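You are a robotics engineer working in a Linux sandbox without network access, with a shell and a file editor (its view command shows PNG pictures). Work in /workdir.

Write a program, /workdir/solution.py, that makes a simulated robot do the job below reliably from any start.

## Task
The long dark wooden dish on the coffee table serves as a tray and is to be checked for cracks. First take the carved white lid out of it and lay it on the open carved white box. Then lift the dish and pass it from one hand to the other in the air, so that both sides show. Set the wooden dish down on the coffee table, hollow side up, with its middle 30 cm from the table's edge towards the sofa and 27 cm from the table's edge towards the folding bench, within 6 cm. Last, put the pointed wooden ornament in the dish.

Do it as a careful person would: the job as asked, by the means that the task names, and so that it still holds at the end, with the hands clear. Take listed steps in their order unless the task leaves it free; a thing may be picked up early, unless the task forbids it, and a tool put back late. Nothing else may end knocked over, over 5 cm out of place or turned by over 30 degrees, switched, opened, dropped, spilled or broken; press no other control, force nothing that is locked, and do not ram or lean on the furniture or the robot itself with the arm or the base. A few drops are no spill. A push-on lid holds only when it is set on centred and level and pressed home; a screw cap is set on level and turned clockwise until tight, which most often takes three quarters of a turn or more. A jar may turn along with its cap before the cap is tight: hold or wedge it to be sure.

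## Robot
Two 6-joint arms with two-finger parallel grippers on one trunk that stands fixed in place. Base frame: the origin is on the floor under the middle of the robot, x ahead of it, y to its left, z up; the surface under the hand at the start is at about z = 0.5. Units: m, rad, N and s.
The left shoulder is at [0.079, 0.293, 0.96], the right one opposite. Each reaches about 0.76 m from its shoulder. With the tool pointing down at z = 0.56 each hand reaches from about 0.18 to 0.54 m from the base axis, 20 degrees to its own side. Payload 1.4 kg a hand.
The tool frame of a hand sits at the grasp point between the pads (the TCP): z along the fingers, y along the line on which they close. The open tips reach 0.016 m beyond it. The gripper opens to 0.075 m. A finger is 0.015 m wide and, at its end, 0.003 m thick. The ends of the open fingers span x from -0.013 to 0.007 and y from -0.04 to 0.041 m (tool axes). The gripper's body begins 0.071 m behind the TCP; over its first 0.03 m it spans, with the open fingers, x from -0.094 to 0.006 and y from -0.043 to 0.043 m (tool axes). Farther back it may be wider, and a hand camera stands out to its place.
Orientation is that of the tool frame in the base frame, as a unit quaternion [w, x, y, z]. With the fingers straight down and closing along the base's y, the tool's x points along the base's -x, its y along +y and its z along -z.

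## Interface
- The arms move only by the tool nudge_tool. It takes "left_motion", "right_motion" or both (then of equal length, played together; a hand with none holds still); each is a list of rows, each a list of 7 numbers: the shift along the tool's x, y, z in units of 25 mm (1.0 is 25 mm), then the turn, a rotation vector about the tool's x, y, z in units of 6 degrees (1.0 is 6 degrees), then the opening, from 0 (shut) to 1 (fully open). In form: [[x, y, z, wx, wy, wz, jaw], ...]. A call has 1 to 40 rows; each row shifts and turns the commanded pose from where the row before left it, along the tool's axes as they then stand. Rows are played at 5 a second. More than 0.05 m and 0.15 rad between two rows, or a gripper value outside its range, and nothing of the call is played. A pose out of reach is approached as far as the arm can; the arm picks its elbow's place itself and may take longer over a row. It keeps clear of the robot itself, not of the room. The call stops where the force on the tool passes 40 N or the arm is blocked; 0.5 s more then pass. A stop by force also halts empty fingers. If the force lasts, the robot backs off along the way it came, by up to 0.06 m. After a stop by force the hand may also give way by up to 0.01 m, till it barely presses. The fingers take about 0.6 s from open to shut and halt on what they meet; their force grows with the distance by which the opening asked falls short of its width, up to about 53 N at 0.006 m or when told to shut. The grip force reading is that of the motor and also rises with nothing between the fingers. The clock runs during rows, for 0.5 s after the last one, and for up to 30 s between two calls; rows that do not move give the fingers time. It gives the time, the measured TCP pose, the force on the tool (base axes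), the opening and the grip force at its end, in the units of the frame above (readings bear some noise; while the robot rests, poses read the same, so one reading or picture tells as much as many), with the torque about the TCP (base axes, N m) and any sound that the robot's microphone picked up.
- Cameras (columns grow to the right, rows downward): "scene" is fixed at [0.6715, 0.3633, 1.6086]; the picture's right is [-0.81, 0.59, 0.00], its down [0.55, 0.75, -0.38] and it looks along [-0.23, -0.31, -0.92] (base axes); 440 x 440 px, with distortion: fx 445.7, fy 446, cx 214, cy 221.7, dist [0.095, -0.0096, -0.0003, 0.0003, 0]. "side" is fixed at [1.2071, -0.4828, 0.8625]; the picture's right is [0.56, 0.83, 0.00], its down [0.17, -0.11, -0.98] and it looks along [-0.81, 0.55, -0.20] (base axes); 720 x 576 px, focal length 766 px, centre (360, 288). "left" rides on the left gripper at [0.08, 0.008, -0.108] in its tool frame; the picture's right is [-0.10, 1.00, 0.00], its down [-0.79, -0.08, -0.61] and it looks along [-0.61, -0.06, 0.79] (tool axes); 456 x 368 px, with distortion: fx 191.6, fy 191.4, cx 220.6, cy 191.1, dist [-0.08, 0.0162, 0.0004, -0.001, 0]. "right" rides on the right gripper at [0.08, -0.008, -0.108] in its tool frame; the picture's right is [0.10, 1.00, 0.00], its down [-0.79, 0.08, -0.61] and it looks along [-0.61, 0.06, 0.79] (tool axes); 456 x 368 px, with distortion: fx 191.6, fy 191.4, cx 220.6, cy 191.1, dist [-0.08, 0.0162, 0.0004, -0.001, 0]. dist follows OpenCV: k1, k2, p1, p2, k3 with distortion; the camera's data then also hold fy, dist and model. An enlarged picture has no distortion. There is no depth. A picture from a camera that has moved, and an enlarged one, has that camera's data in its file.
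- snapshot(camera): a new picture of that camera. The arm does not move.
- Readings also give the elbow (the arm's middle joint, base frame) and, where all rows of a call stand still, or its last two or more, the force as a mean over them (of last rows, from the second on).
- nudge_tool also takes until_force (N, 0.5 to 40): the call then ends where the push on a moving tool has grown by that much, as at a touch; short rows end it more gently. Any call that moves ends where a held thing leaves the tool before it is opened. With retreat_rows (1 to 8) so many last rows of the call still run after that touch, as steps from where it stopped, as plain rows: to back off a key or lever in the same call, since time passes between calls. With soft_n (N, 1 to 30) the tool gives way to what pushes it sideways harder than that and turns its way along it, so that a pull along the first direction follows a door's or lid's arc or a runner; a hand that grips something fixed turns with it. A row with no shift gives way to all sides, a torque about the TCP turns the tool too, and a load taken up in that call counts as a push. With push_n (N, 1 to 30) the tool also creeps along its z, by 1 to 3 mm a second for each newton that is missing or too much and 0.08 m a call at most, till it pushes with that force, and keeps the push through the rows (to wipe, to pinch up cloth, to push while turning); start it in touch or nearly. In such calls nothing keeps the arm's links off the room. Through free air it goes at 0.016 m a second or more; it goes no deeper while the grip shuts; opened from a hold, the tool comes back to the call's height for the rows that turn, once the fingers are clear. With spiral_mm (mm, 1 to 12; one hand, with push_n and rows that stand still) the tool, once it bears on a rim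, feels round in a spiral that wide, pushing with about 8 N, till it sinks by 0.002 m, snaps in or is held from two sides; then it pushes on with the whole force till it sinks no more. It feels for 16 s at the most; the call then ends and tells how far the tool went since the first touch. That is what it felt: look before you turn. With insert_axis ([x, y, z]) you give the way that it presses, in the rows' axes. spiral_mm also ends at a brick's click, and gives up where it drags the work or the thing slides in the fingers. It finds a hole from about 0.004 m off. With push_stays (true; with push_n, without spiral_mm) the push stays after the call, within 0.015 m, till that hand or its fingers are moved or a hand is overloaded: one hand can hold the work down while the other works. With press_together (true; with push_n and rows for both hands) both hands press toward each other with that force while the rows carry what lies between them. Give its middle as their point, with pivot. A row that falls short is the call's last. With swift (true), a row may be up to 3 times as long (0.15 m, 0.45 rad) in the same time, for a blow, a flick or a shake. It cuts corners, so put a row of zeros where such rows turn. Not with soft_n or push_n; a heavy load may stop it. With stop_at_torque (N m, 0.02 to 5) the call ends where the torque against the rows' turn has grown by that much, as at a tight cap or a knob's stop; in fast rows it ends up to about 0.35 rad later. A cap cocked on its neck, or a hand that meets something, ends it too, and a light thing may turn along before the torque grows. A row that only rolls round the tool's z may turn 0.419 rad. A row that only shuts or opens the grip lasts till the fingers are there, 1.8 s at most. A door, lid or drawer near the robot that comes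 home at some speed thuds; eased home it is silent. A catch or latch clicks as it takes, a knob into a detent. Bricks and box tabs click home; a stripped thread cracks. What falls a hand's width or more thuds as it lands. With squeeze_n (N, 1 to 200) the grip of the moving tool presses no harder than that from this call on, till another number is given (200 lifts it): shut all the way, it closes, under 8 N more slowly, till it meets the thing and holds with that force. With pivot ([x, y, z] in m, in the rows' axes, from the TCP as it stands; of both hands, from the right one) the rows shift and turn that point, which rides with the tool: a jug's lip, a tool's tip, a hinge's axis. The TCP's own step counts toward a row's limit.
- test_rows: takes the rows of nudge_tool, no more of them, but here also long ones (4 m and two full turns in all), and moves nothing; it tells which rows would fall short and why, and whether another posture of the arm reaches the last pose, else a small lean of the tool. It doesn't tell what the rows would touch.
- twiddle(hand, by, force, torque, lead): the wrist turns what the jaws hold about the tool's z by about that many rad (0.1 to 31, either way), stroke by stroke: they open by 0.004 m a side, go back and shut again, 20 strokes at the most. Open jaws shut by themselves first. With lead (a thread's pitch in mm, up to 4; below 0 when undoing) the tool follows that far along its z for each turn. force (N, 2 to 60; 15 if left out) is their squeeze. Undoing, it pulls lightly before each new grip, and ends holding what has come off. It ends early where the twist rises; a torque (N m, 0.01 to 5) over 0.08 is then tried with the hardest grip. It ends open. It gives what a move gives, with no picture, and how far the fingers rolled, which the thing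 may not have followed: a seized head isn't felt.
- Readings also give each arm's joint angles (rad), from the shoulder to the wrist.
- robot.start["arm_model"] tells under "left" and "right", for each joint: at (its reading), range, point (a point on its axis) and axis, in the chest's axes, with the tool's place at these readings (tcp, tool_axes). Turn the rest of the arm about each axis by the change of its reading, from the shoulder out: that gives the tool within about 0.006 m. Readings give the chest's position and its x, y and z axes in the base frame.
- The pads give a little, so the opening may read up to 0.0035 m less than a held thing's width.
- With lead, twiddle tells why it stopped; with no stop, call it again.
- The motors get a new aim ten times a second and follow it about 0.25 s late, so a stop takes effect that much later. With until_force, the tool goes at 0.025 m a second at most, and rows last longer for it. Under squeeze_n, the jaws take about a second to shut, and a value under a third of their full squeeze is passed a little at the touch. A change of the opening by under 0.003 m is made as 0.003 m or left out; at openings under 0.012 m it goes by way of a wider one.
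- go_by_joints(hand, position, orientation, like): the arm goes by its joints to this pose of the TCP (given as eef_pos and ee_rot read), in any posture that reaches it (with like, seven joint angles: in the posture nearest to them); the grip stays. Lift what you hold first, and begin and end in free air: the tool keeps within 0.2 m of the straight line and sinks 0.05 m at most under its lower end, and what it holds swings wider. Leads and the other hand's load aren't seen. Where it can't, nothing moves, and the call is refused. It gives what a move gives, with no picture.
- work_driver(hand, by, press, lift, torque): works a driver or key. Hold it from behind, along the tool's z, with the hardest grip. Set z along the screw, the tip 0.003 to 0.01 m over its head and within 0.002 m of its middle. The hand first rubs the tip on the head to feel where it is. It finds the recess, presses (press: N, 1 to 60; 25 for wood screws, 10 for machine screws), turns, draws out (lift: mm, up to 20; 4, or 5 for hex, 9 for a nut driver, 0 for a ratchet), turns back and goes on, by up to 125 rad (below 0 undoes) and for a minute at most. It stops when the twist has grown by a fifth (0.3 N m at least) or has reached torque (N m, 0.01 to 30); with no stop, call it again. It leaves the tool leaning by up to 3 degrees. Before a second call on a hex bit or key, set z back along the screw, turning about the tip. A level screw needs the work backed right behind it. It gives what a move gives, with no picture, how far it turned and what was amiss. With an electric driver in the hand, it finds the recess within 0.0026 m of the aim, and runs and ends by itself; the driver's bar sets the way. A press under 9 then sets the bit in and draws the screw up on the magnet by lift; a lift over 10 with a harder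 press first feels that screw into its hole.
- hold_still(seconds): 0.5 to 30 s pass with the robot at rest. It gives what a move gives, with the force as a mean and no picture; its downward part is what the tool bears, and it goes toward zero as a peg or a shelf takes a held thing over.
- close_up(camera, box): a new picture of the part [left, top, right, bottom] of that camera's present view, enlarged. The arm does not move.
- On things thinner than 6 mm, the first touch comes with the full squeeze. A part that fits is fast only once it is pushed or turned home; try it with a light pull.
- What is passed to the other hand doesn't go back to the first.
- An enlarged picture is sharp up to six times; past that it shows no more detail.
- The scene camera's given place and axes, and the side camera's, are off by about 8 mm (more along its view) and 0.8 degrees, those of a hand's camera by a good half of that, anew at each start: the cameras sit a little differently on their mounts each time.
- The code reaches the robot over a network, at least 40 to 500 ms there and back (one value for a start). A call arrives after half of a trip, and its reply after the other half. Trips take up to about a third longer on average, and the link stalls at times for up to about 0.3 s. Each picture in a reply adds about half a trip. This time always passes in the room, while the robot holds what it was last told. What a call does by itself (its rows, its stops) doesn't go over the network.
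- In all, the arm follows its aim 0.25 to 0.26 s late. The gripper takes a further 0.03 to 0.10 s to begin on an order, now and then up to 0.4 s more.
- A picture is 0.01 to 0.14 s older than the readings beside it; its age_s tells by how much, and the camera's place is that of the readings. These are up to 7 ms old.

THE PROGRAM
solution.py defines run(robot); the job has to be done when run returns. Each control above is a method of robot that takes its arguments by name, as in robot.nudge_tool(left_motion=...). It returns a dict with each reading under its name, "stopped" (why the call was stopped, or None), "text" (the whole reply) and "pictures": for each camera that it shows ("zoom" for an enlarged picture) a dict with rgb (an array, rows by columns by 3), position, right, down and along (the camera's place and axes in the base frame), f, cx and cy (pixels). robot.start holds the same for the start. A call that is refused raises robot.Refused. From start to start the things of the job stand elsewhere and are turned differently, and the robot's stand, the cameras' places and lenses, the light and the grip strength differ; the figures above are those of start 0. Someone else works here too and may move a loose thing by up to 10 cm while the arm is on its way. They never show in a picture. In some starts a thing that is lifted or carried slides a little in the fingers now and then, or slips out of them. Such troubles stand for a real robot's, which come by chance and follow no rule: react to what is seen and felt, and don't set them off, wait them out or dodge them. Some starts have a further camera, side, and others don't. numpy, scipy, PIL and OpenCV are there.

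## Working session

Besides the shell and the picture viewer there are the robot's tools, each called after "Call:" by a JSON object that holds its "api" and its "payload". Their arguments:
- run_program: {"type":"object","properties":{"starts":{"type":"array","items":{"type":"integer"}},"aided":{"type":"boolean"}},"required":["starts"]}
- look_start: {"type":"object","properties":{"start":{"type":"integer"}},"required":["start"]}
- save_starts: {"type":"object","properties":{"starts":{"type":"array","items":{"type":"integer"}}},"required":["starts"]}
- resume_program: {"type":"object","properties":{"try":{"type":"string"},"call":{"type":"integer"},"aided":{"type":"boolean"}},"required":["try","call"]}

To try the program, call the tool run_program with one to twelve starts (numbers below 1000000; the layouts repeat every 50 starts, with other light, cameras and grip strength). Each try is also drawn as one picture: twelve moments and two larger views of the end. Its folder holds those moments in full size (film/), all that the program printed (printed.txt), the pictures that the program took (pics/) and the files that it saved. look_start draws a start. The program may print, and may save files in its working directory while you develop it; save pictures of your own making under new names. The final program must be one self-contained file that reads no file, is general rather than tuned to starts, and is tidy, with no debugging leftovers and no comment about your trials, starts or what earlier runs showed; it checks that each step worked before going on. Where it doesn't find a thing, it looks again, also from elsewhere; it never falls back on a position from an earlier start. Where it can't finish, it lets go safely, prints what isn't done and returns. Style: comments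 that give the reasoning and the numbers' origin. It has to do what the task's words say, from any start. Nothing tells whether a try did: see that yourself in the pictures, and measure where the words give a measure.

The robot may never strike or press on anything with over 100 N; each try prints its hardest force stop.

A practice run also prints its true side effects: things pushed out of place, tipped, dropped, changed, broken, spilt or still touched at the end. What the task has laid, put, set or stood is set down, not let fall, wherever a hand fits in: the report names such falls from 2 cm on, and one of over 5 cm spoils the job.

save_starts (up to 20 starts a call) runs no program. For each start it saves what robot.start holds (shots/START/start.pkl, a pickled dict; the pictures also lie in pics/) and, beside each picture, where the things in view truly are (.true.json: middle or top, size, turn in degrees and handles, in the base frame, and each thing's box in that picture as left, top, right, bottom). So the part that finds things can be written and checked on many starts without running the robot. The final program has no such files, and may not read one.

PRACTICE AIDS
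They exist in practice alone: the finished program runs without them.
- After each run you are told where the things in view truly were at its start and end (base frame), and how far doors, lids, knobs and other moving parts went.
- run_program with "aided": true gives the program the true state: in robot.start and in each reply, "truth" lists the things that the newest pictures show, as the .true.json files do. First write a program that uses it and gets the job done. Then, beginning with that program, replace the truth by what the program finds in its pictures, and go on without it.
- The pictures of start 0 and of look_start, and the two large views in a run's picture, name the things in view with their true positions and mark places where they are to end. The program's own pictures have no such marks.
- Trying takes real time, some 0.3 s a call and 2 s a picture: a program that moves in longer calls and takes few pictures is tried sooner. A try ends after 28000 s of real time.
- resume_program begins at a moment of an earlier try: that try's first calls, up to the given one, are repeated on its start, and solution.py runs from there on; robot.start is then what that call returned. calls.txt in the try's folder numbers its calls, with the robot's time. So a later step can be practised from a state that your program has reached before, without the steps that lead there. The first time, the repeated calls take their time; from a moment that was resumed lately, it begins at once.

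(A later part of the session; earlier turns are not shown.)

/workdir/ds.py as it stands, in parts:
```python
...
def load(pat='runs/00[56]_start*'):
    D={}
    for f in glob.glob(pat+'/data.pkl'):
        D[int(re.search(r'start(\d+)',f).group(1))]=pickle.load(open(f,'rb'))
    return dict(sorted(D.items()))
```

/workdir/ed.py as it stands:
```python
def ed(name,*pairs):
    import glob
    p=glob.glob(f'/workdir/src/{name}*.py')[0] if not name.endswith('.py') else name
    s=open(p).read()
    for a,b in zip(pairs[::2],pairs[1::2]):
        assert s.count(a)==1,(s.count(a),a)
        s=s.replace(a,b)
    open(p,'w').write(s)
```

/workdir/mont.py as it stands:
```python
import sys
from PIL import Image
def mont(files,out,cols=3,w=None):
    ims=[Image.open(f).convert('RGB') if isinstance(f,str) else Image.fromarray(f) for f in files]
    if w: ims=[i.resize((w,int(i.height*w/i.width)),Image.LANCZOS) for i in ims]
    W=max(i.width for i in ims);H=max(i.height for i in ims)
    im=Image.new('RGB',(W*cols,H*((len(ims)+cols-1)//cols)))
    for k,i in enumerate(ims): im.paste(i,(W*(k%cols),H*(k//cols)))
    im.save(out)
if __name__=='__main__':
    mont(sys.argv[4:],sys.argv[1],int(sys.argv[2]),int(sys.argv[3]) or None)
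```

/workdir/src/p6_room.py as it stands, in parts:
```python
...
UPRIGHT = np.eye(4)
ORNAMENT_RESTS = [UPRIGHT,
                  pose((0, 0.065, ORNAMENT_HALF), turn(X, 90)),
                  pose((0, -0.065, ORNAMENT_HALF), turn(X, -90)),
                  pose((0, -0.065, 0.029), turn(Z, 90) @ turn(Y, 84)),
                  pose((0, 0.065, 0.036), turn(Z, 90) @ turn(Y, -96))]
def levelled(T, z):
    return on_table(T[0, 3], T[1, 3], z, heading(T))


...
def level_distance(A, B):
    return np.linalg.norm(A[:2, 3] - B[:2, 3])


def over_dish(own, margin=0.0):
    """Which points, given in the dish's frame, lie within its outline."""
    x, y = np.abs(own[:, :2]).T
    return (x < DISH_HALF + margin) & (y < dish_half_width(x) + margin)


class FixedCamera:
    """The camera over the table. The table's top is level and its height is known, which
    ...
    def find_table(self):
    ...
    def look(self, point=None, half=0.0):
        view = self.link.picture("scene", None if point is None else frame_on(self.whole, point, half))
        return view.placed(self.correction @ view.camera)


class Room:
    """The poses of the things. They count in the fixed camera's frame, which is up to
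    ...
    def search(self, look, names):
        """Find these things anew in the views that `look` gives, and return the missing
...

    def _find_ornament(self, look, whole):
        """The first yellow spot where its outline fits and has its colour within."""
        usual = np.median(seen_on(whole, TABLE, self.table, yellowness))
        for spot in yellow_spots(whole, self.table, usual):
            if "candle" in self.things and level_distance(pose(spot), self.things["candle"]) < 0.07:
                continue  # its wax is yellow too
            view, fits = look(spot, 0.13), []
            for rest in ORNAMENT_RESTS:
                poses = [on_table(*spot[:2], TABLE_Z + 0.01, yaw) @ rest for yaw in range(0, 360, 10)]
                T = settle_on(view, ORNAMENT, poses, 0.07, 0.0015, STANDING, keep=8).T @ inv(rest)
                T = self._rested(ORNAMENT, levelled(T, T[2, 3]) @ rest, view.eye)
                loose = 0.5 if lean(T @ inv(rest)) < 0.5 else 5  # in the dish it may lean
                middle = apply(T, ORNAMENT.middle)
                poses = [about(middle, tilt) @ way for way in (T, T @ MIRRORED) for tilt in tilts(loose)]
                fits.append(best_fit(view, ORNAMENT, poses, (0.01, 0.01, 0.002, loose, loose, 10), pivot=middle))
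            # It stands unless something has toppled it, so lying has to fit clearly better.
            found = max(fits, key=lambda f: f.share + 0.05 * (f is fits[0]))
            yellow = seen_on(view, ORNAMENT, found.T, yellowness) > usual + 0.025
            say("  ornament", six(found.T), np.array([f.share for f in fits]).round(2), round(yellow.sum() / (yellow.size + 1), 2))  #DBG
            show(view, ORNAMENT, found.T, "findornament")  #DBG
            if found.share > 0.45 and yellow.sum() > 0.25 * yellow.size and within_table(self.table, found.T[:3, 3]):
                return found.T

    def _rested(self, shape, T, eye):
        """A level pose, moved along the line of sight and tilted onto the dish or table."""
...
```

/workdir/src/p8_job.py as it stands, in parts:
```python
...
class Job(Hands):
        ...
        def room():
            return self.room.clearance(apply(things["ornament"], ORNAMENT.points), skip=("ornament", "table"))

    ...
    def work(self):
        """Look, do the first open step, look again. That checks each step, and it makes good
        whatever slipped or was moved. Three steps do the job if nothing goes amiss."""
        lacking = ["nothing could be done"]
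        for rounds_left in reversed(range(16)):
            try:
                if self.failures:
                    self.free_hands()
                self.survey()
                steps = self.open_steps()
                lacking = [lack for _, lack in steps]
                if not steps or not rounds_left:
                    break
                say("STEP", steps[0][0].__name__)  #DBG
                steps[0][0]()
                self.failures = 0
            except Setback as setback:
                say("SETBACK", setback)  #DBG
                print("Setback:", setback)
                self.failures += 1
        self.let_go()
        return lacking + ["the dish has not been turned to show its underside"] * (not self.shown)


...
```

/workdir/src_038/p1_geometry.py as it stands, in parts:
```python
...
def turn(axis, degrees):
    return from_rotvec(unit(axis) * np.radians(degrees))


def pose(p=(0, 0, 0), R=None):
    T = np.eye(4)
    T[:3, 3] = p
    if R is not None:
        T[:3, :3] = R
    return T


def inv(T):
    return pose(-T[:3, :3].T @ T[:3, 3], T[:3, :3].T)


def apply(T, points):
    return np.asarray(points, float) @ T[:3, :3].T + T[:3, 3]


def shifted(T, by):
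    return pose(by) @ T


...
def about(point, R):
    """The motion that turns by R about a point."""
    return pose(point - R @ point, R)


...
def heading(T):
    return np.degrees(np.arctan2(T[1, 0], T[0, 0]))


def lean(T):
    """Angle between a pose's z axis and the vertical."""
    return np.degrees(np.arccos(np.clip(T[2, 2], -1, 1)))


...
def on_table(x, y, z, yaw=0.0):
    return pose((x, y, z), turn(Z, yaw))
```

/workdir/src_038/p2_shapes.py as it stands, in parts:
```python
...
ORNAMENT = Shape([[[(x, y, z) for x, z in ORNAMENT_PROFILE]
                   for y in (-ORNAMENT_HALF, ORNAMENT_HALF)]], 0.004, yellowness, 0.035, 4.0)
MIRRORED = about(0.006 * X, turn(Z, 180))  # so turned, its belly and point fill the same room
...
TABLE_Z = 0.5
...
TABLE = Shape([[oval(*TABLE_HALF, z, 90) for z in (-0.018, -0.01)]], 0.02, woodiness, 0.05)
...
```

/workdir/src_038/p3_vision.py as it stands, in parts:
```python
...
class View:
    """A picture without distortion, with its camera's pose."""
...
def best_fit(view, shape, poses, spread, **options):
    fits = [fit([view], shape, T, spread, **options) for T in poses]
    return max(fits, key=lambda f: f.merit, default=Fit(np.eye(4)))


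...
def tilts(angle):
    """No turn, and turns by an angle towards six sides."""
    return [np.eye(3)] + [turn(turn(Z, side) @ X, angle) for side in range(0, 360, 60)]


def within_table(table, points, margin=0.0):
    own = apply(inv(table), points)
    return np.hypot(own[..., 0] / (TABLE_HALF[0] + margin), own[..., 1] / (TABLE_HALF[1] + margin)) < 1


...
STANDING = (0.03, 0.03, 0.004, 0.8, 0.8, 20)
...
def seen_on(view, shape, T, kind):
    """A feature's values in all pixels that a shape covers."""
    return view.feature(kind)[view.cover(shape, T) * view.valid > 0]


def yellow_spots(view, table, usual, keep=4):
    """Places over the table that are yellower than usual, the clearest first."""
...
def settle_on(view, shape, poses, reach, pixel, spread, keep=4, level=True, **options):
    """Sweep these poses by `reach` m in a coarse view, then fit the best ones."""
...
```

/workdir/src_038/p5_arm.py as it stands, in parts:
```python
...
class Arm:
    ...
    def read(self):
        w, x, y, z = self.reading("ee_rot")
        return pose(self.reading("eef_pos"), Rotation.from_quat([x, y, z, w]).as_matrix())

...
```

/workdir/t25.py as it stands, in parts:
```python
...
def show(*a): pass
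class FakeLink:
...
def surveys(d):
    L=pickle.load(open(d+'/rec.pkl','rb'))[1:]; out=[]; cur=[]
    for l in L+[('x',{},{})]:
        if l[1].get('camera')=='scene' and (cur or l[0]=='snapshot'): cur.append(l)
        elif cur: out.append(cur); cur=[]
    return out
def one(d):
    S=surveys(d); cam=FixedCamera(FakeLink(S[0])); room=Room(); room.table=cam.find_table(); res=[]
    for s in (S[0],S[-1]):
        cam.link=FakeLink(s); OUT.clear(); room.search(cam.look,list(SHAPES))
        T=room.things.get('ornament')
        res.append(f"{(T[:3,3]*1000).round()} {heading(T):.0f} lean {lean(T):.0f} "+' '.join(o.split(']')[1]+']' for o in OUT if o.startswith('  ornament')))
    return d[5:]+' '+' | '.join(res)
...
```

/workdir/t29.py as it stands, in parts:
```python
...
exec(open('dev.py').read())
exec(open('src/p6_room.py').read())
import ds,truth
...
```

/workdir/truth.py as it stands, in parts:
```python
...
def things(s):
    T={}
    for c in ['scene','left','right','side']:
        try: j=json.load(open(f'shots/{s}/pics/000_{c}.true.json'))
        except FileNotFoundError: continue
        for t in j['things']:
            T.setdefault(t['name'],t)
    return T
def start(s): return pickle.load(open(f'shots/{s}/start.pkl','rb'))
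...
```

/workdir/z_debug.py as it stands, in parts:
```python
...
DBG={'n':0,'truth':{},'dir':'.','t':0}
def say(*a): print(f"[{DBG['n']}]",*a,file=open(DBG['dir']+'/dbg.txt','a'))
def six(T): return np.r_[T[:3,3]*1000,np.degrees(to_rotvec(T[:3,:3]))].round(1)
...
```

```bash
cd /workdir && sed -n '/STEP put_ornament/,$p' runs/048_start250/dbg.txt | sed -E 's/ +/ /g; s/\[ /[/g' | grep -v -E "lower|settle|travel|plan score" | cut -c1-190
```

```text
[150] STEP put_ornament
[150] ornament plan left tilt 70 (0.025, 0.035)
[153] left sees ornament [-1.8 -1. -1.1] [9.6 -23.7 -6.4] 0.88
[153] left sees ornament [-2.2 -2.9 -0.2] [20.9 -28.3 -6.4] 0.80
[153] offset [-4.2 4.5 10.4] skew [-1.5 1.6 0.9]
[155] left sees ornament [0.5 0.5 -1.3] [-1.6 3.2 4.2] 0.82
[155] offset [-4.2 1.2 5.5] skew [-2.6 1. 0.2]
[158] gap 0.0295 52.9
[160] left holds [6.3 0.4 2. 0.2 0.4 -0.6] 0.89 0.0295
[164] left sees dish [-3.6 2.3 -2.7] [10.5 -25.1 -25.3] 0.41
[164] offset [-20.8 10.1 25.3] skew [-5.1 -3.4 -0.7]
[165] left holds [-1.3 -0.1 -0. -0.9 0.8 0. ] 0.87 0.0295
[165] lean 0
[180] dish [488.7 385.7 504. 0.1 0.6 -30.3] 0.72
[181] lid [445.5 97. 556.9 0.1 -0.1 11.6] 0.82
[181] lid again [445.3 97. 556.2 0.5 -0.4 11.6] 0.83
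[181] candle [415.5 -30.2 502.8 0.8 -0.4 15.2] 0.80
[182] ornament [582.6 403.1 559.9 -70.7 -76.2 69.2] [0.28 0.37 0.34 0.25 0.34] 0.61
[183] ornament [753.9 6.9 500.1 1.2 -1.8 -108.8] [0.42 0.33 0.29 0.36 0.32] 0.0
[184] ornament [226.3 134.4 529.9 -60.4 71.5 76.1] [0.32 0.27 0.24 0.38 0.29] 0.0
[184] room box [445. 97. 529.] 12 | candle [416. -30. 500.] 15 | lid [445. 97. 556.] 12 | dish [488. 387. 500.] -30 | ornament [534. 439. 550.] -119 lean 2 | MISSING ornament
[186] left sees table [-2.6 -0.4 0.1] [4.8 -40.3 8.2] 0.85
[188] ornament [658.3 373.3 516.5 4.1 125.1 124.7] [0.28 0.47 0.24 0.45 0.38] 0.1
[189] ornament [529.1 269.6 514.8 79.9 48.2 47.7] [0.35 0.46 0.34 0.45 0.44] 0.0
[190] ornament [504.5 405. 561.5 -79.5 -55.2 42.6] [0.35 0.38 0.49 0.25 0.21] 0.01
[191] ornament [484.4 6.4 499.9 0.5 0. 11.9] [0.36 0.34 0.36 0.32 0.3 ] 0.01
[191] room box [445. 97. 529.] 12 | candle [416. -30. 500.] 15 | lid [445. 97. 556.] 12 | dish [488. 387. 500.] -30 | ornament [534. 439. 550.] -119 lean 2 | MISSING ornament
[194] right sees table [3.6 -1.3 -2.5] [14.3 29.3 22.9] 0.85
[196] ornament [564.7 445.3 535.6 -89.2 -61.7 -80.2] [0.41 0.42 0.45 0.31 0.48] 0.62
[196] room box [445. 97. 529.] 12 | candle [416. -30. 500.] 15 | lid [445. 97. 556.] 12 | dish [488. 387. 500.] -30 | ornament [565. 445. 536.] 67 lean 96 | 
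[197] STEP put_ornament
[197] ornament plan left tilt 138 (0.025, 0.035)
[201] left sees ornament [3.2 4.6 0.7] [-14.4 -32.9 -16.7] 0.49
[201] left sees ornament [2.4 4.7 -2.6] [-10.5 -25.1 -40. ] 0.44
[201] SETBACK the ornament is not seen where it was
[205] dish [488.1 385.9 505.9 0.3 1. -30.2] 0.78
[206] lid [445.5 97. 556.9 0.1 -0.1 11.6] 0.82
[206] lid again [445.3 97. 556.2 0.5 -0.4 11.6] 0.83
[206] candle [416.6 -31.9 503.3 0.3 -0.9 -5.3] 0.81
[207] ornament [484.9 381.8 561.8 -118.8 -7.7 -127.1] [0.24 0.33 0.29 0.3 0.36] 0.49
[208] ornament [752.1 1.4 500.1 1.3 -1.8 -109.5] [0.42 0.3 0.3 0.35 0.33] 0.0
[208] room box [445. 97. 529.] 12 | candle [417. -32. 500.] -5 | lid [445. 97. 556.] 12 | dish [487. 387. 500.] -30 | ornament [565. 445. 536.] 67 lean 96 | MISSING ornament
[210] left sees table [-2.6 -0.4 -0. ] [4.1 -41.2 8.9] 0.85
[212] ornament [657.7 372.8 516.1 4.5 124.9 124.5] [0.29 0.39 0.25 0.38 0.38] 0.05
[213] ornament [524. 272.1 514.6 79.8 48.4 47.8] [0.35 0.48 0.38 0.37 0.45] 0.0
[214] ornament [508.3 -20. 513.7 -86.1 -28.9 29.6] [0.38 0.4 0.47 0.43 0.35] 0.0
[215] ornament [568.3 -187.2 516. -88.6 -20.8 22. ] [0.36 0.34 0.43 0.33 0.42] 0.05
[215] room box [445. 97. 529.] 12 | candle [417. -32. 500.] -5 | lid [445. 97. 556.] 12 | dish [487. 387. 500.] -30 | ornament [565. 445. 536.] 67 lean 96 | MISSING ornament
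[218] right sees table [3.5 -1.4 -2.5] [14.5 29. 23.4] 0.82
[220] ornament [511.7 363.8 529. -4. -11.8 -114.8] [0.46 0.37 0.41 0.38 0.45] 0.31
[220] room box [445. 97. 529.] 12 | candle [417. -32. 500.] -5 | lid [445. 97. 556.] 12 | dish [487. 387. 500.] -30 | ornament [512. 364. 529.] -116 lean 11 | 
[221] end time [401.7]
```

```bash
cd /workdir && ls runs/048_start250/d1[68]* runs/048_start250/d2* | tr '\n' ' '; python mont.py v/m.png 3 420 runs/048_start250/d164_dish.jpg runs/048_start250/d182_findornament.jpg runs/048_start250/d207_findornament.jpg runs/048_start250/d196_findornament.jpg runs/048_start250/d220_findornament.jpg runs/048_start250/d201_ornament.jpg
```

```text
runs/048_start250/d160_heldornament.jpg runs/048_start250/d164_dish.jpg runs/048_start250/d165_heldornament.jpg runs/048_start250/d182_findornament.jpg runs/048_start250/d183_findornament.jpg runs/048_start250/d184_findornament.jpg runs/048_start250/d186_table.jpg runs/048_start250/d188_findornament.jpg runs/048_start250/d189_findornament.jpg runs/048_start250/d201_ornament.jpg runs/048_start250/d207_findornament.jpg runs/048_start250/d208_findornament.jpg runs/048_start250/d210_table.jpg runs/048_start250/d212_findornament.jpg runs/048_start250/d213_findornament.jpg runs/048_start250/d214_findornament.jpg runs/048_start250/d215_findornament.jpg runs/048_start250/d218_table.jpg runs/048_start250/d220_findornament.jpg 
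```

```bash
cd /workdir && ls runs/048_start250/pics | tr '\n' ' ' | cut -c1-900; ls runs/048_start250/film | head -20; python mont.py v/m.png 3 420 runs/048_start250/d164_dish.jpg runs/048_start250/d182_findornament.jpg runs/048_start250/d207_findornament.jpg runs/048_start250/d188_findornament.jpg runs/048_start250/d220_findornament.jpg runs/048_start250/d201_ornament.jpg
```

```text
000_left.json 000_left.png 000_right.json 000_right.png 000_scene.json 000_scene.png 000_side.json 000_side.png 004_zoom.json 004_zoom.png 005_zoom.json 005_zoom.png 006_scene.json 006_scene.png 007_scene.json 007_scene.png 008_zoom.json 008_zoom.png 009_zoom.json 009_zoom.png 010_zoom.json 010_zoom.png 011_zoom.json 011_zoom.png 017_zoom.json 017_zoom.png 019_zoom.json 019_zoom.png 029_zoom.json 029_zoom.png 035_zoom.json 035_zoom.png 041_zoom.json 041_zoom.png 069_scene.json 069_scene.png 070_zoom.json 070_zoom.png 071_zoom.json 071_zoom.png 072_zoom.json 072_zoom.png 073_zoom.json 073_zoom.png 074_zoom.json 074_zoom.png 079_zoom.json 079_zoom.png 081_zoom.json 081_zoom.png 088_zoom.json 088_zoom.png 093_zoom.json 093_zoom.png 095_zoom.json 095_zoom.png 111_scene.json 111_scene.png 112_zoom.json 112_zoom.png 113_zoom.json 113_zoom.png 114_zoom.json 114_zoom.png 118_zoom.json 118_zoom.p
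00_0s.png
01_14s.png
02_38s.png
03_61s.png
04_87s.png
05_108s.png
06_142s.png
07_183s.png
08_231s.png
09_272s.png
10_330s.png
11_402s.png
```

View /workdir/v/m.png

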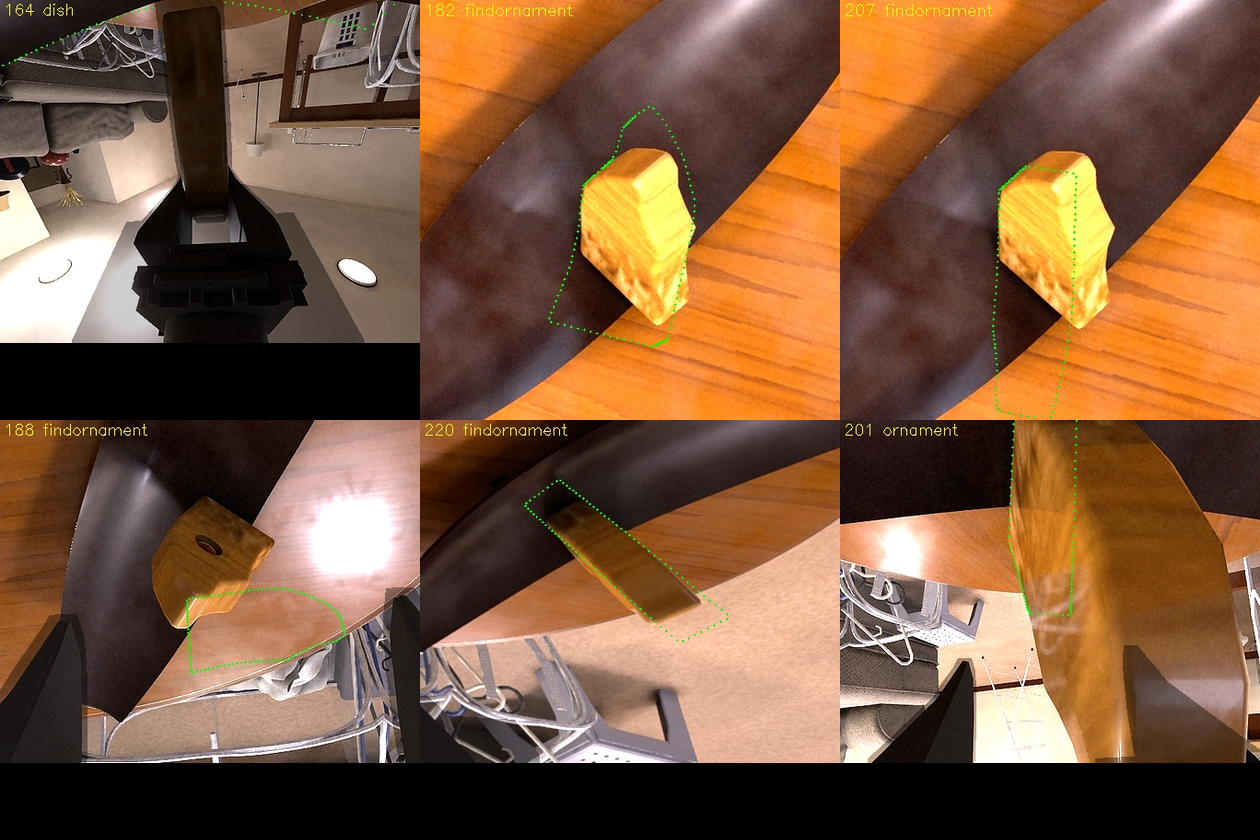

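```bash
cd /workdir && cat > t51.py <<'E'
exec(open('t25.py').read().split('def one')[0])
d='runs/048_start250'
S=surveys(d); cam=FixedCamera(FakeLink(S[0])); room=Room(); room.table=cam.find_table()
cam.link=FakeLink(S[-1]); room.search(cam.look,['dish','lid','candle'])
whole=cam.look(); usual=np.median(seen_on(whole,TABLE,room.table,yellowness)); spot=yellow_spots(whole,room.table,usual)[0]; view=cam.look(spot,.13); print(spot,view.eye)
for name,tl in (('plain',[np.eye(3)]),('t6',tilts(6)),('t10',tilts(10))):
    t=time.time()
    poses=[on_table(*spot[:2],TABLE_Z+.01,yaw)@pose(R=R) for yaw in range(0,360,10) for R in tl]
    f=settle_on(view,ORNAMENT,poses,.07,.0015,STANDING,keep=8); print(name,six(f.T),round(f.share,2),round(lean(f.T)),round(heading(f.T)),time.time()-t)
    T=room._rested(ORNAMENT,levelled(f.T,f.T[2,3]),view.eye); print('  rested',six(T),lean(T))
    middle=apply(T,ORNAMENT.middle)
    for l in (5,10):
        g=best_fit(view,ORNAMENT,[about(middle,tilt)@way for way in (T,T@MIRRORED) for tilt in tilts(l)],(.01,.01,.002,l,l,10),pivot=middle); print('  final',l,six(g.T),round(g.share,2),round(lean(g.T)),apply(g.T,ORNAMENT.middle))
E
python t51.py
```

```text
[0.5016 0.4012 0.56  ] [0.751  0.1406 1.6415]
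plain [488.6 407.1 511.   -0.6  -0.2 -82. ] 0.4 1 -82 0.260542631149292
  rested [493.2 402.4 529.1   7.2   2.3 -81.8] 6.956872151232946
  final 5 [499.2 399.9 529.9   8.   -5.  -68.8] 0.24 9 [0.4891 0.3955 0.6   ]
  final 10 [495.3 405.8 528.8  10.6 -18.4 100.7] 0.24 19 [0.4917 0.3835 0.5961]
t6 [510.4 405.8 510.3   7.7   4.1 -77.4] 0.47 8 -77 1.1416263580322266
  rested [515.2 400.6 530.9  11.   -1.5 -76.9] 10.261381950725886
  final 5 [517.4 403.6 530.8  12.3  -0.5 -71.4] 0.51 12 [0.5086 0.3924 0.6004]
  final 10 [517.4 403.6 530.8  12.3  -0.5 -71.4] 0.51 12 [0.5086 0.3924 0.6004]
t10 [ 511.   408.2  511.7    7.3    9.7 -121.3] 0.57 10 -122 1.1400690078735352
  rested [ 515.5  403.2  530.8   13.6    2.4 -121.4] 11.334789461512687
  final 5 [ 512.9  403.4  530.1    7.7    6.7 -117.2] 0.44 9 [0.5097 0.3933 0.6003]
  final 10 [ 512.8  405.2  531.     9.1    8.7 -114.5] 0.46 11 [0.5098 0.3925 0.6008]
```

```bash
cd /workdir && python - <<'E'
from ed import ed
ed('p6','''            view, fits = look(spot, 0.13), []
            for rest in ORNAMENT_RESTS:
                poses = [on_table(*spot[:2], TABLE_Z + 0.01, yaw) @ rest for yaw in range(0, 360, 10)]
                T = settle_on(view, ORNAMENT, poses, 0.07, 0.0015, STANDING, keep=8).T @ inv(rest)
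                T = self._rested(ORNAMENT, levelled(T, T[2, 3]) @ rest, view.eye)
                loose = 0.5 if lean(T @ inv(rest)) < 0.5 else 5  # in the dish it may lean
                middle = apply(T, ORNAMENT.middle)
                poses = [about(middle, tilt) @ way for way in (T, T @ MIRRORED) for tilt in tilts(loose)]
                fits.append(best_fit(view, ORNAMENT, poses, (0.01, 0.01, 0.002, loose, loose, 10), pivot=middle))
''','''            view = look(spot, 0.13)
            fits = [self._fit_ornament(view, spot, rest) for rest in ORNAMENT_RESTS]
''','''    def _rested(self, shape, T, eye):
''','''    def _fit_ornament(self, view, spot, rest):
        """A rough match is put on its support and fitted afresh. On the dish's slopes it leans."""
        on_dish = "dish" in self.things and over_dish(apply(inv(self.things["dish"]), [spot]), 0.02)[0]
        poses = [on_table(*spot[:2], TABLE_Z + (0.028 if on_dish else 0.01), yaw) @ pose(R=tilt) @ rest
                 for yaw in range(0, 360, 10) for tilt in tilts(9)[:7 if on_dish else 1]]
        seen = settle_on(view, ORNAMENT, poses, 0.07, 0.0015, STANDING, keep=8).T
        foot = seen @ inv(rest)
        T = self._rested(ORNAMENT, levelled(foot, foot[2, 3]) @ rest, view.eye)
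        loose = 0.5 if lean(T @ inv(rest)) < 0.5 else 5
        middle = apply(T, ORNAMENT.middle)
        poses = [about(middle, tilt) @ way for way in (T, T @ MIRRORED) for tilt in tilts(loose)]
        if loose > 1:
            poses.append(shifted(seen, (view.eye - middle) * (T - seen)[2, 3] / (view.eye - middle)[2]))
        return best_fit(view, ORNAMENT, poses, (0.01, 0.01, 0.002, loose, loose, 10), pivot=middle)

    def _rested(self, shape, T, eye):
''')
E
time python t25.py 'runs/048_*' 'runs/038_*' | cut -c1-220
```

```text
multiprocessing.pool.RemoteTraceback: 
"""
Traceback (most recent call last):
  File "/workdir/t25.py", line 25, in one
    res.append(f"{(T[:3,3]*1000).round()} {heading(T):.0f} lean {lean(T):.0f} "+' '.join(o.split(']')[1]+']' for o in OUT if o.startswith('  ornament')))
                   ~^^^^^^
TypeError: 'NoneType' object is not subscriptable
"""

The above exception was the direct cause of the following exception:

Traceback (most recent call last):
  File "/workdir/t25.py", line 30, in <module>
    with Pool(2) as p: print('\n'.join(p.map(one,sorted(sum((glob.glob(a) for a in sys.argv[1:]),[])))))
                                       ~~~~~^^^^^^^^^^^^^^^^^^^^^^^^^^^^^^^^^^^^^^^^^^^^^^^^^^^^^^^^^^
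TypeError: 'NoneType' object is not subscriptable

real	1m57.608s
user	3m46.062s
sys	0m0.481s
```

```bash
cd /workdir && sed -i "s/T=room.things.get('ornament')/T=room.things.pop('ornament',np.eye(4))/" t25.py && time python t25.py 'runs/048_*' 'runs/038_*' | cut -c1-250
```

```text
038_start201 [655. 120. 499.] -8 lean 1  [0.69 0.28 0.34 0.33 0.43] | [477. 312. 526.] -29 lean 3  [0.72 0.33 0.31 0.5  0.31]
038_start202 [554. 197. 499.] -172 lean 1  [0.88 0.33 0.29 0.36 0.46] | [422. 385. 528.] 141 lean 2  [0.92 0.5  0.48 0.57 0.63]
038_start204 [444. 242. 499.] -62 lean 1  [0.73 0.29 0.23 0.37 0.36] | [467. 385. 527.] 108 lean 4  [0.8  0.37 0.34 0.45 0.44]
038_start205 [520. 134. 499.] -23 lean 0  [0.75 0.36 0.36 0.37 0.4 ] | [425. 335. 527.] -49 lean 2  [0.77 0.39 0.39 0.43 0.45]
038_start207 [606.  89. 499.] 35 lean 0  [0.77 0.29 0.36 0.43 0.38] | [430. 302. 529.] 156 lean 5  [0.76 0.42 0.41 0.52 0.48]
038_start209 [497. 176. 499.] 20 lean 1  [0.72 0.29 0.26 0.4  0.36] | [441. 334. 529.] -50 lean 7  [0.82 0.36 0.33 0.44 0.44]
038_start211 [616.  29. 498.] -3 lean 1  [0.73 0.34 0.31 0.37 0.34] | [460. 274. 527.] 52 lean 5  [0.81 0.35 0.4  0.41 0.32]
038_start212 [611.  87. 500.] 144 lean 1  [0.8  0.25 0.31 0.36 0.35] | [456. 263. 529.] 135 lean 3  [0.79 0.35 0.33 0.59 0.56]
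038_start214 [628. 211. 500.] -50 lean 0  [0.79 0.27 0.24 0.43 0.4 ] | [481. 320. 528.] -40 lean 2  [0.92 0.37 0.36 0.5  0.49]
038_start215 [464. 199. 499.] 42 lean 1  [0.68 0.34 0.34 0.41 0.38] | [408. 307. 528.] -51 lean 3  [0.83 0.5  0.52 0.52 0.51]
038_start216 [545. 144. 500.] 90 lean 1  [0.87 0.31 0.31 0.69 0.61] | [451. 313. 528.] -52 lean 8  [0.81 0.44 0.47 0.46 0.53]
038_start229 [628. 203. 500.] 41 lean 0  [0.83 0.25 0.26 0.43 0.41] | [413. 392. 528.] -40 lean 11  [0.79 0.33 0.3  0.38 0.38]
048_start250 [684. 158. 500.] 158 lean 0  [0.86 0.32 0.26 0.43 0.48] | [517. 404. 530.] -124 lean 11  [0.59 0.36 0.31 0.33 0.4 ]
048_start251 [0. 0. 0.] 0 lean 0  [0.41 0.3  0.28 0.42 0.42]  [0.47 0.41 0.31 0.43 0.36]  [0.71 0.37 0.37 0.75 0.73]  [0.59 0.49 0.53 0.45 0.41] | [446. 337. 529.] -51 lean 5  [0.86 0.42 0.44 0.5  0.5 ]
048_start253 [581. 164. 499.] -93 lean 1  [0.81 0.27 0.25 0.36 0.36] | [459. 264. 528.] -53 lean 4  [0.84 0.3  0.34 0.34 0.36]
048_start256 [574. 129. 500.] 79 lean 1  [0.81 0.27 0.29 0.45 0.42] | [445. 325. 528.] 139 lean 4  [0.91 0.4  0.36 0.46 0.48]
048_start258 [606. 279. 499.] 39 lean 1  [0.62 0.32 0.34 0.43 0.44] | [481. 367. 528.] -46 lean 5  [0.8  0.44 0.42 0.42 0.45]
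048_start260 [546. 169. 500.] -178 lean 1  [0.45 0.32 0.3  0.29 0.25] | [447. 301. 528.] 112 lean 6  [0.73 0.42 0.33 0.43 0.48]
048_start262 [586.  89. 499.] 149 lean 1  [0.73 0.3  0.34 0.43 0.36] | [420. 264. 528.] 138 lean 2  [0.89 0.39 0.47 0.47 0.46]
048_start265 [480. 206. 499.] 43 lean 1  [0.68 0.34 0.33 0.41 0.35] | [420. 315. 528.] -51 lean 4  [0.73 0.54 0.57 0.52 0.55]
real	2m17.537s
user	4m15.802s
sys	0m0.387s
```

```bash
cd /workdir && for s in 251 260; do grep -E "^\[[0-9]*\]   ornament|room" runs/048_start$s/dbg.txt | head -4 | sed -E 's/ +/ /g' | cut -c1-200; done; python - <<'E'
exec(open('/workdir/t25.py').read().split('def one')[0])
for s in (251,260):
    S=surveys(f'runs/048_start{s}'); print([len(x) for x in S]); print([(n,k.get('box')) for n,k,r in S[0]])
E
```

```text
[10] ornament [640.8 150.9 499.5 0.9 -0.1 -10.5] [0.54 0.31 0.29 0.41 0.43] 0.55
[10] room dish [ 500. -169. 500.] 60 | lid [ 500. -168. 534.] 1 | box [398. 58. 529.] 11 | candle [363. -76. 500.] 10 | ornament [641. 151. 499.] -11 | 
[22] ornament [640.8 151. 499.3 0.9 -0.2 -10.4] [0.59 0.29 0.31 0.4 0.44] 0.55
[22] room dish [ 500. -169. 500.] 60 | lid [ 500. -168. 534.] 1 | box [398. 58. 529.] 11 | candle [364. -75. 500.] 12 | ornament [641. 151. 499.] -10 | 
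[10] ornament [ 550.5 169.2 498.8 1. 0.4 -178.3] [0.53 0.31 0.3 0.27 0.27] 0.46
[10] room dish [ 498. -200. 500.] 60 | lid [ 499. -201. 533.] 0 | box [401. 25. 529.] 11 | candle [ 366. -109. 500.] -0 | ornament [550. 169. 499.] -178 | 
[21] ornament [ 549.2 174.7 498.2 -0. 3.3 -176.5] [0.46 0.27 0.29 0.26 0.27] 0.49
[21] room dish [ 499. -200. 500.] 60 | lid [ 499. -201. 533.] 0 | box [401. 25. 529.] 11 | candle [ 367. -109. 500.] 5 | ornament [549. 175. 498.] -177 lean 2 | 
[6, 7, 4, 4, 4, 4]
[('snapshot', None), ('snapshot', None), ('close_up', [111, 174, 265, 329]), ('close_up', [151, 216, 225, 289]), ('close_up', [223, 209, 297, 282]), ('close_up', [227, 289, 307, 369])]
[6, 6, 4, 5, 4, 4, 4]
[('snapshot', None), ('snapshot', None), ('close_up', [154, 167, 376, 389]), ('close_up', [229, 242, 302, 315]), ('close_up', [150, 183, 223, 256]), ('close_up', [158, 87, 256, 184])]
```

```bash
cd /workdir && python mont.py v/m.png 4 330 runs/048_start251/d010_findornament.jpg runs/048_start251/d022_findornament.jpg runs/048_start260/d010_findornament.jpg runs/048_start260/d021_findornament.jpg runs/037_start158/d010_findornament.jpg runs/037_start179/d010_findornament.jpg runs/034_start108/d010_findornament.jpg runs/048_start258/d010_findornament.jpg
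```

```text
(no output)
```

View /workdir/v/m.png

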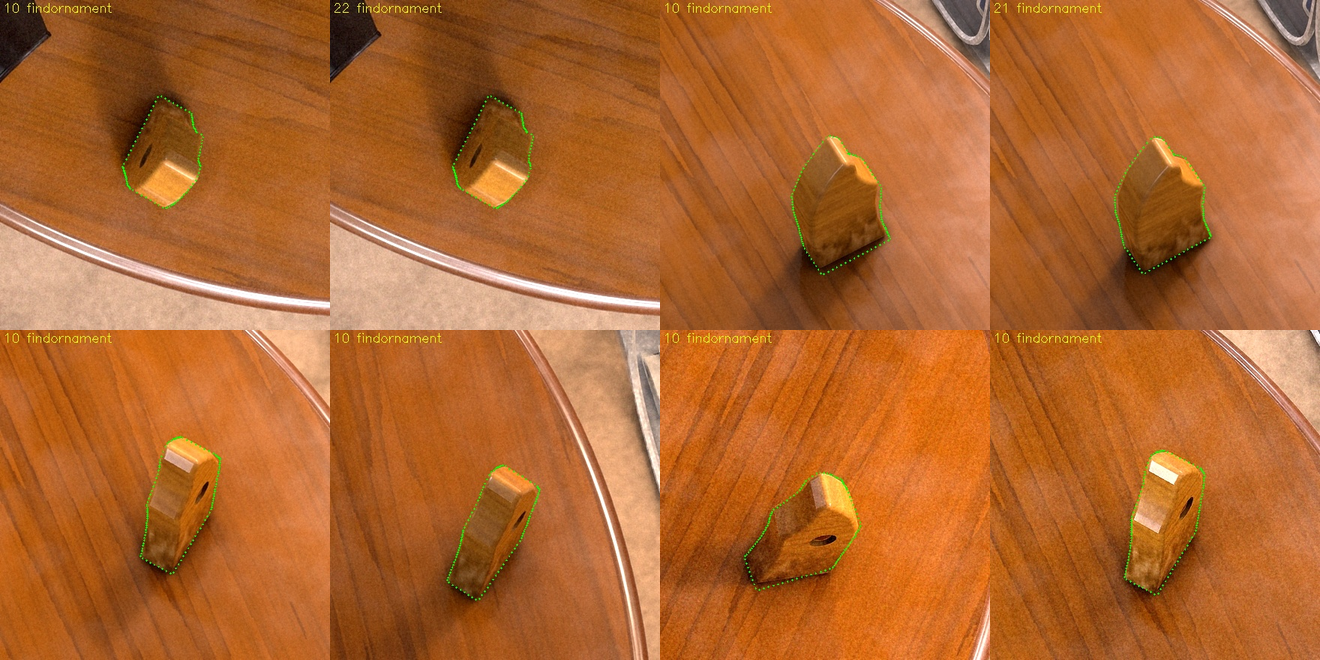

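```bash
cd /workdir && ls runs/048_start251 | grep -v jpg | tr '\n' ' '; cat > t52.py <<'E'
# cache of ornament views: (name, view, spot, usual, things, table, logged pose)
exec(open('t25.py').read().split('def one')[0])
def one(d):
    try: S=surveys(d)
    except Exception as e: return []
    if not S or len(S[0])<3: return []
    link=FakeLink(S[0][:1]); cam=FixedCamera(link); room=Room(); room.table=cam.find_table(); res=[]
    for i in sorted({0,1,len(S)-1}):
        if i>=len(S): continue
        cam.link=FakeLink(S[i])
        if len(cam.link.pics)<3: continue
        room.search(cam.look,['dish','lid','box','candle'])
        whole=cam.look(); usual=np.median(seen_on(whole,TABLE,room.table,yellowness))
        spots=[s for s in yellow_spots(whole,room.table,usual) if not('candle' in room.things and level_distance(pose(s),room.things['candle'])<.07)]
        v=cam.look(spots[0],.13)
        res.append((d[5:]+f'#{i}',v.rgb.astype(np.uint8),v.camera,v.K,spots[0],usual,dict(room.things),room.table))
    return res
if __name__=='__main__':
    from multiprocessing import Pool
    cv2.setNumThreads(1)
    with Pool(2) as p: R=sum(p.map(one,sorted(sum((glob.glob(a) for a in sys.argv[1:]),[]))),[])
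    pickle.dump(R,open('v/orn_views.pkl','wb')); print(len(R))
E
time python t52.py 'runs/02[478]_*' 'runs/03[2478]_*' 'runs/048_*'; for r in 040 041 042 045 046 047; do grep -h -E "^\[[0-9]*\]   ornament" runs/${r}_*/dbg.txt | sed -E 's/ +/ /g; s/\[ /[/g' | cut -c1-120; echo; done
```

```text
calls.txt dbg.txt film film.png pics printed.txt rec.pkl solution.py views.pkl 257
[10] ornament [658.7 120.7 499.5 0.2 -0.6 -8.7] [0.71 0.27 0.33] 0.41
[34] ornament [575.8 181.5 500. -0.1 -0.8 -79.1] [0.35 0.3 0.32] 0.37
[35] ornament [482.8 178.9 499.9 1.1 -0.4 143.1] [0.31 0.3 0.3 ] 0.0
[36] ornament [477. 608.4 515.4 76.8 56.5 55.6] [0.07 0.24 0.23] 0.72
[40] ornament [560.5 286.5 515. 88.7 14.8 15.5] [0.32 0.38 0.35] 0.46
[41] ornament [563. 287.5 515.2 89.4 13.1 13.9] [0.27 0.38 0.38] 0.47
[42] ornament [764.8 -101.5 500.8 -0.1 0.7 110.4] [0.27 0.24 0.25] 0.17
[43] ornament [759.2 -85.4 515.9 -90.4 5.8 -5.9] [0.31 0.32 0.37] 0.04
[48] ornament [622.9 144.3 513.9 -88.6 -13.1 14.1] [0.34 0.44 0.58] 0.36

[10] ornament [545.1 144.2 499.6 -0.8 -0. 89.6] [0.89 0.25 0.27] 0.93
[31] ornament [572.4 169.9 515.3 8.8 -123.8 -123.1] [0.53 0.93 0.49] 0.97

[10] ornament [553.6 197. 499.4 -0.6 0.6 -171.6] [0.89 0.26 0.32] 0.9
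[31] ornament [482. 158.5 516. -79.3 -50.1 50.6] [0.44 0.45 0.55] 0.92

[10] ornament [572.3 169.9 515.2 8.7 -123.9 -123.1] [0.52 0.93 0.5 0.37 0.41] 0.97
[31] ornament [479.8 168.5 513.4 20.4 115.7 116.7] [0.56 0.9 0.9 0.43 0.4 ] 0.98
[65] ornament [378.7 301.6 555. 56.9 93.1 87.3] [0.39 0.86 0.51 0.43 0.44] 0.97

[10] ornament [587.8 140.4 519.4 -54.1 -73.7 -61.9] [0.37 0.3 0.33 0.78 0.64] 0.65
[65] ornament [597.5 159.3 522. -51.4 -77.4 -57.2] [0.34 0.32 0.34 0.75 0.63] 0.65
[74] ornament [597.4 159.5 522.1 -51.5 -77.4 -57.2] [0.36 0.32 0.34 0.75 0.63] 0.65
[83] ornament [597.6 159.5 522. -51.4 -77.4 -57.2] [0.35 0.33 0.36 0.75 0.65] 0.65
[121] ornament [462.4 322. 526.7 -4. 1.9 138.9] [0.82 0.37 0.31 0.26 0.33] 0.93

[10] ornament [481.7 157.6 516.2 -79.6 -49.6 50.1] [0.45 0.48 0.51 0.44 0.48] 0.93
[33] ornament [493.5 188.2 547.3 -125.8 16.8 112.6] [0.78 0.42 0.43 0.81 0.9 ] 0.97
[37] ornament [493.6 188.1 546.6 -125.3 16.8 113.1] [0.79 0.43 0.41 0.81 0.9 ] 0.97
[41] ornament [493.6 188.2 546.5 -125.3 16.7 113.1] [0.81 0.43 0.38 0.83 0.89] 0.97
[45] ornament [495.6 187.4 536.4 -118.9 15.7 118.9] [0.81 0.39 0.38 0.96 0.91] 0.97

real	2m31.478s
user	4m52.776s
sys	0m1.788s
```

```bash
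cd /workdir && cat > t53.py <<'E'
exec(open('t25.py').read().split('class FakeLink')[0])
R=pickle.load(open('v/orn_views.pkl','rb'))
def one(r):
    name,rgb,camera,K,spot,usual,things,table=r
    view=View(rgb.astype(np.float32),camera,K); room=Room(); room.things=things; room.table=table; out=[]
    for k,d in enumerate(((0,0,0),(.0007,.002,0),(-.002,.0007,0))):
        f=room._fit_ornament(view,spot+d,UPRIGHT); y=seen_on(view,ORNAMENT,f.T,yellowness)>usual+.025
        out.append((f.share,y.mean() if y.size else 0,*(apply(f.T,ORNAMENT.middle)[:2]*1000),heading(f.T)))
    return name,np.array(out)
if __name__=='__main__':
    from multiprocessing import Pool
    cv2.setNumThreads(1); t=time.time()
    with Pool(2) as p: O=p.map(one,[r for r in R if len(sys.argv)<2 or r[0][-2:] in sys.argv[1]])
    pickle.dump(O,open('v/orn_out.pkl','wb'))
    print(len(O),time.time()-t,np.percentile([o[:,0].min() for _,o in O],[2,5,20,50]).round(2))
    for n,o in O:
        spread=np.ptp(o[:,2:4],axis=0).max(); dy=np.abs((o[:,4]-o[0,4]+180)%360-180).max()
        if o[:,0].min()<.52 or spread>6 or dy>12: print(n,o[:,0].round(2),o[:,1].round(2),round(spread),o[:,4].round())
E
python t53.py '#0 #1'
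```

```text
172 91.65295767784119 [0.5  0.57 0.65 0.74]
024_start11#1 [0.55 0.55 0.55] [0.82 0.79 0.79] 10 [179.  -1.  -1.]
032_start81#1 [0.76 0.74 0.74] [0.8  0.84 0.84] 7 [-76. -76. -76.]
032_start82#0 [0.49 0.52 0.52] [0.54 0.55 0.55] 1 [17. 11. 11.]
032_start82#1 [0.5 0.5 0.5] [0.54 0.54 0.54] 0 [12. 12. 12.]
034_start133#0 [0.76 0.77 0.76] [0.7  0.68 0.7 ] 6 [  71. -113.   71.]
037_start156#0 [0.69 0.69 0.69] [0.56 0.62 0.56] 6 [ 82. -94.  82.]
037_start156#1 [0.68 0.7  0.7 ] [0.57 0.62 0.62] 5 [ 82. -94. -94.]
048_start251#0 [0.54 0.54 0.41] [0.55 0.55 0.55] 2 [ -11.  -11. -154.]
048_start260#0 [0.53 0.49 0.53] [0.46 0.46 0.46] 2 [-178. -168. -178.]
048_start260#1 [0.46 0.46 0.46] [0.49 0.49 0.49] 0 [-177. -176. -176.]
```

```bash
cd /workdir && python - <<'E'
from ed import ed
ed('p6','''seen = settle_on(view, ORNAMENT, poses, 0.07, 0.0015, STANDING, keep=8).T''','''seen = settle_on(view, ORNAMENT, poses, 0.07, 0.0015, STANDING, keep=20).T''')
E
python t53.py
```

```text
257 292.70683765411377 [0.54 0.58 0.67 0.76]
024_start11#1 [0.55 0.55 0.55] [0.82 0.79 0.79] 10 [179.  -1.  -1.]
032_start81#3 [0.89 0.86 0.89] [0.88 0.88 0.88] 1 [-71. 109. -71.]
032_start82#0 [0.52 0.52 0.52] [0.55 0.55 0.55] 0 [11. 11. 11.]
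032_start82#1 [0.5 0.5 0.5] [0.55 0.55 0.54] 0 [12. 12. 12.]
034_start100#3 [0.83 0.76 0.72] [0.95 0.95 0.95] 7 [154. -27. -26.]
034_start133#0 [0.76 0.77 0.76] [0.7  0.68 0.7 ] 6 [  71. -113.   71.]
037_start156#0 [0.69 0.69 0.69] [0.56 0.62 0.56] 6 [ 82. -94.  82.]
037_start156#1 [0.68 0.7  0.7 ] [0.57 0.62 0.62] 5 [ 82. -94. -94.]
048_start260#1 [0.5 0.5 0.5] [0.47 0.47 0.47] 0 [-178. -179. -179.]
```

```bash
cd /workdir && cat > t54.py <<'E'
exec(open('t25.py').read().split('class FakeLink')[0])
R=pickle.load(open('v/orn_views.pkl','rb'))
def one(r):
    name,rgb,camera,K,spot,usual,things,table=r
    view=View(rgb.astype(np.float32),camera,K); room=Room(); room.things=things; room.table=table; out=[]
    for rest in ORNAMENT_RESTS:
        f=room._fit_ornament(view,spot,rest); y=seen_on(view,ORNAMENT,f.T,yellowness)>usual+.025
        out.append((f.share,y.mean() if y.size else 0))
    return name,np.array(out)
if __name__=='__main__':
    from multiprocessing import Pool
    cv2.setNumThreads(1); t=time.time()
    with Pool(2) as p: O=p.map(one,[r for r in R if r[0][-2:]!='#1'],chunksize=4)
    O.sort(key=lambda o:o[1][0,0]-o[1][1:,0].max()); print(len(O),time.time()-t)
    for n,o in O[:10]: print(n,o[:,0].round(2),o[:,1].round(2))
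E
python t54.py
```

```text
171 458.53778100013733
034_start104#3 [0.77 0.48 0.72 0.51 0.51] [0.7  0.64 0.71 0.23 0.23]
034_start108#0 [0.61 0.38 0.32 0.56 0.47] [0.29 0.19 0.19 0.02 0.02]
032_start78#3 [0.72 0.5  0.5  0.64 0.49] [0.94 0.36 0.36 0.11 0.34]
048_start251#0 [0.54 0.28 0.29 0.46 0.43] [0.55 0.23 0.09 0.02 0.03]
037_start179#4 [0.77 0.45 0.44 0.65 0.6 ] [0.89 0.56 0.53 0.01 0.01]
032_start85#3 [0.75 0.52 0.53 0.6  0.53] [0.85 0.37 0.37 0.28 0.35]
024_start25#0 [0.57 0.29 0.29 0.42 0.39] [0.53 0.   0.02 0.01 0.01]
034_start104#0 [0.76 0.61 0.44 0.38 0.41] [0.68 0.7  0.53 0.03 0.03]
032_start81#3 [0.89 0.32 0.43 0.73 0.73] [0.88 0.17 0.51 0.76 0.76]
048_start265#6 [0.73 0.53 0.57 0.57 0.56] [0.93 0.32 0.33 0.31 0.32]
```

```bash
cd /workdir && python - <<'E'
import re
s=open('src/p6_room.py').read()
a=s.index('    def _find_ornament('); b=s.index('    def _fit_ornament(')
s=s[:a]+'''    def _find_ornament(self, look, whole):
        """The first yellow spot where its outline fits and has its colour within. In glaring
        light only 0.3 of it looks yellow; a match on the table's grain or edge has under 0.15."""
        usual = np.median(seen_on(whole, TABLE, self.table, yellowness))
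        for spot in yellow_spots(whole, self.table, usual):
            if "candle" in self.things and level_distance(pose(spot), self.things["candle"]) < 0.07:
                continue  # its wax is yellow too
            view, matches = look(spot, 0.13), []
            for rest in ORNAMENT_RESTS:
                found = self._fit_ornament(view, spot, rest)
                inside = seen_on(view, ORNAMENT, found.T, yellowness)
                yellow = np.sum(inside > usual + 0.025) / (inside.size + 1)
                if rest is UPRIGHT or found.share > 0.42: say("  ornament", six(found.T), round(found.share, 2), round(yellow, 2))  #DBG
                if rest is UPRIGHT: show(view, ORNAMENT, found.T, "findornament")  #DBG
                if found.share > 0.42 and yellow > 0.2 and within_table(self.table, found.T[:3, 3]):
                    # It stands unless something has toppled it, so lying has to fit clearly better.
                    matches.append((found.share + 0.3 * yellow + 0.07 * (rest is UPRIGHT), found.T))
            if matches:
                return max(matches, key=lambda match: match[0])[1]

'''+s[b:]
open('src/p6_room.py','w').write(s)
from ed import ed
ed('p8','''            except Setback as setback:
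                say("SETBACK", setback)  #DBG
''','''            except (Setback, self.link.robot.Refused, ValueError, cv2.error) as setback:  # or a useless picture
                say("SETBACK", setback, "" if isinstance(setback, Setback) else traceback.format_exc())  #DBG
''')
E
cat > x3.py <<'E'
# first landing goes to a wrong place, so that move_dish is needed
_goal=Job.dish_goal; _pass=Job.pass_dish
def pass_dish(self):
    rng=np.random.default_rng(int(abs(self.link.robot.start['left_eef_pos'][0])*1e4))
    d=.08*turn(Z,rng.uniform(60,200))@X; say('MOVED goal',d)
    self.dish_goal=lambda:_goal(self)+d
    try: _pass(self)
    finally: del self.dish_goal
Job.pass_dish=pass_dish
E
python build.py dev x3.py
```

```text
(no output)
```

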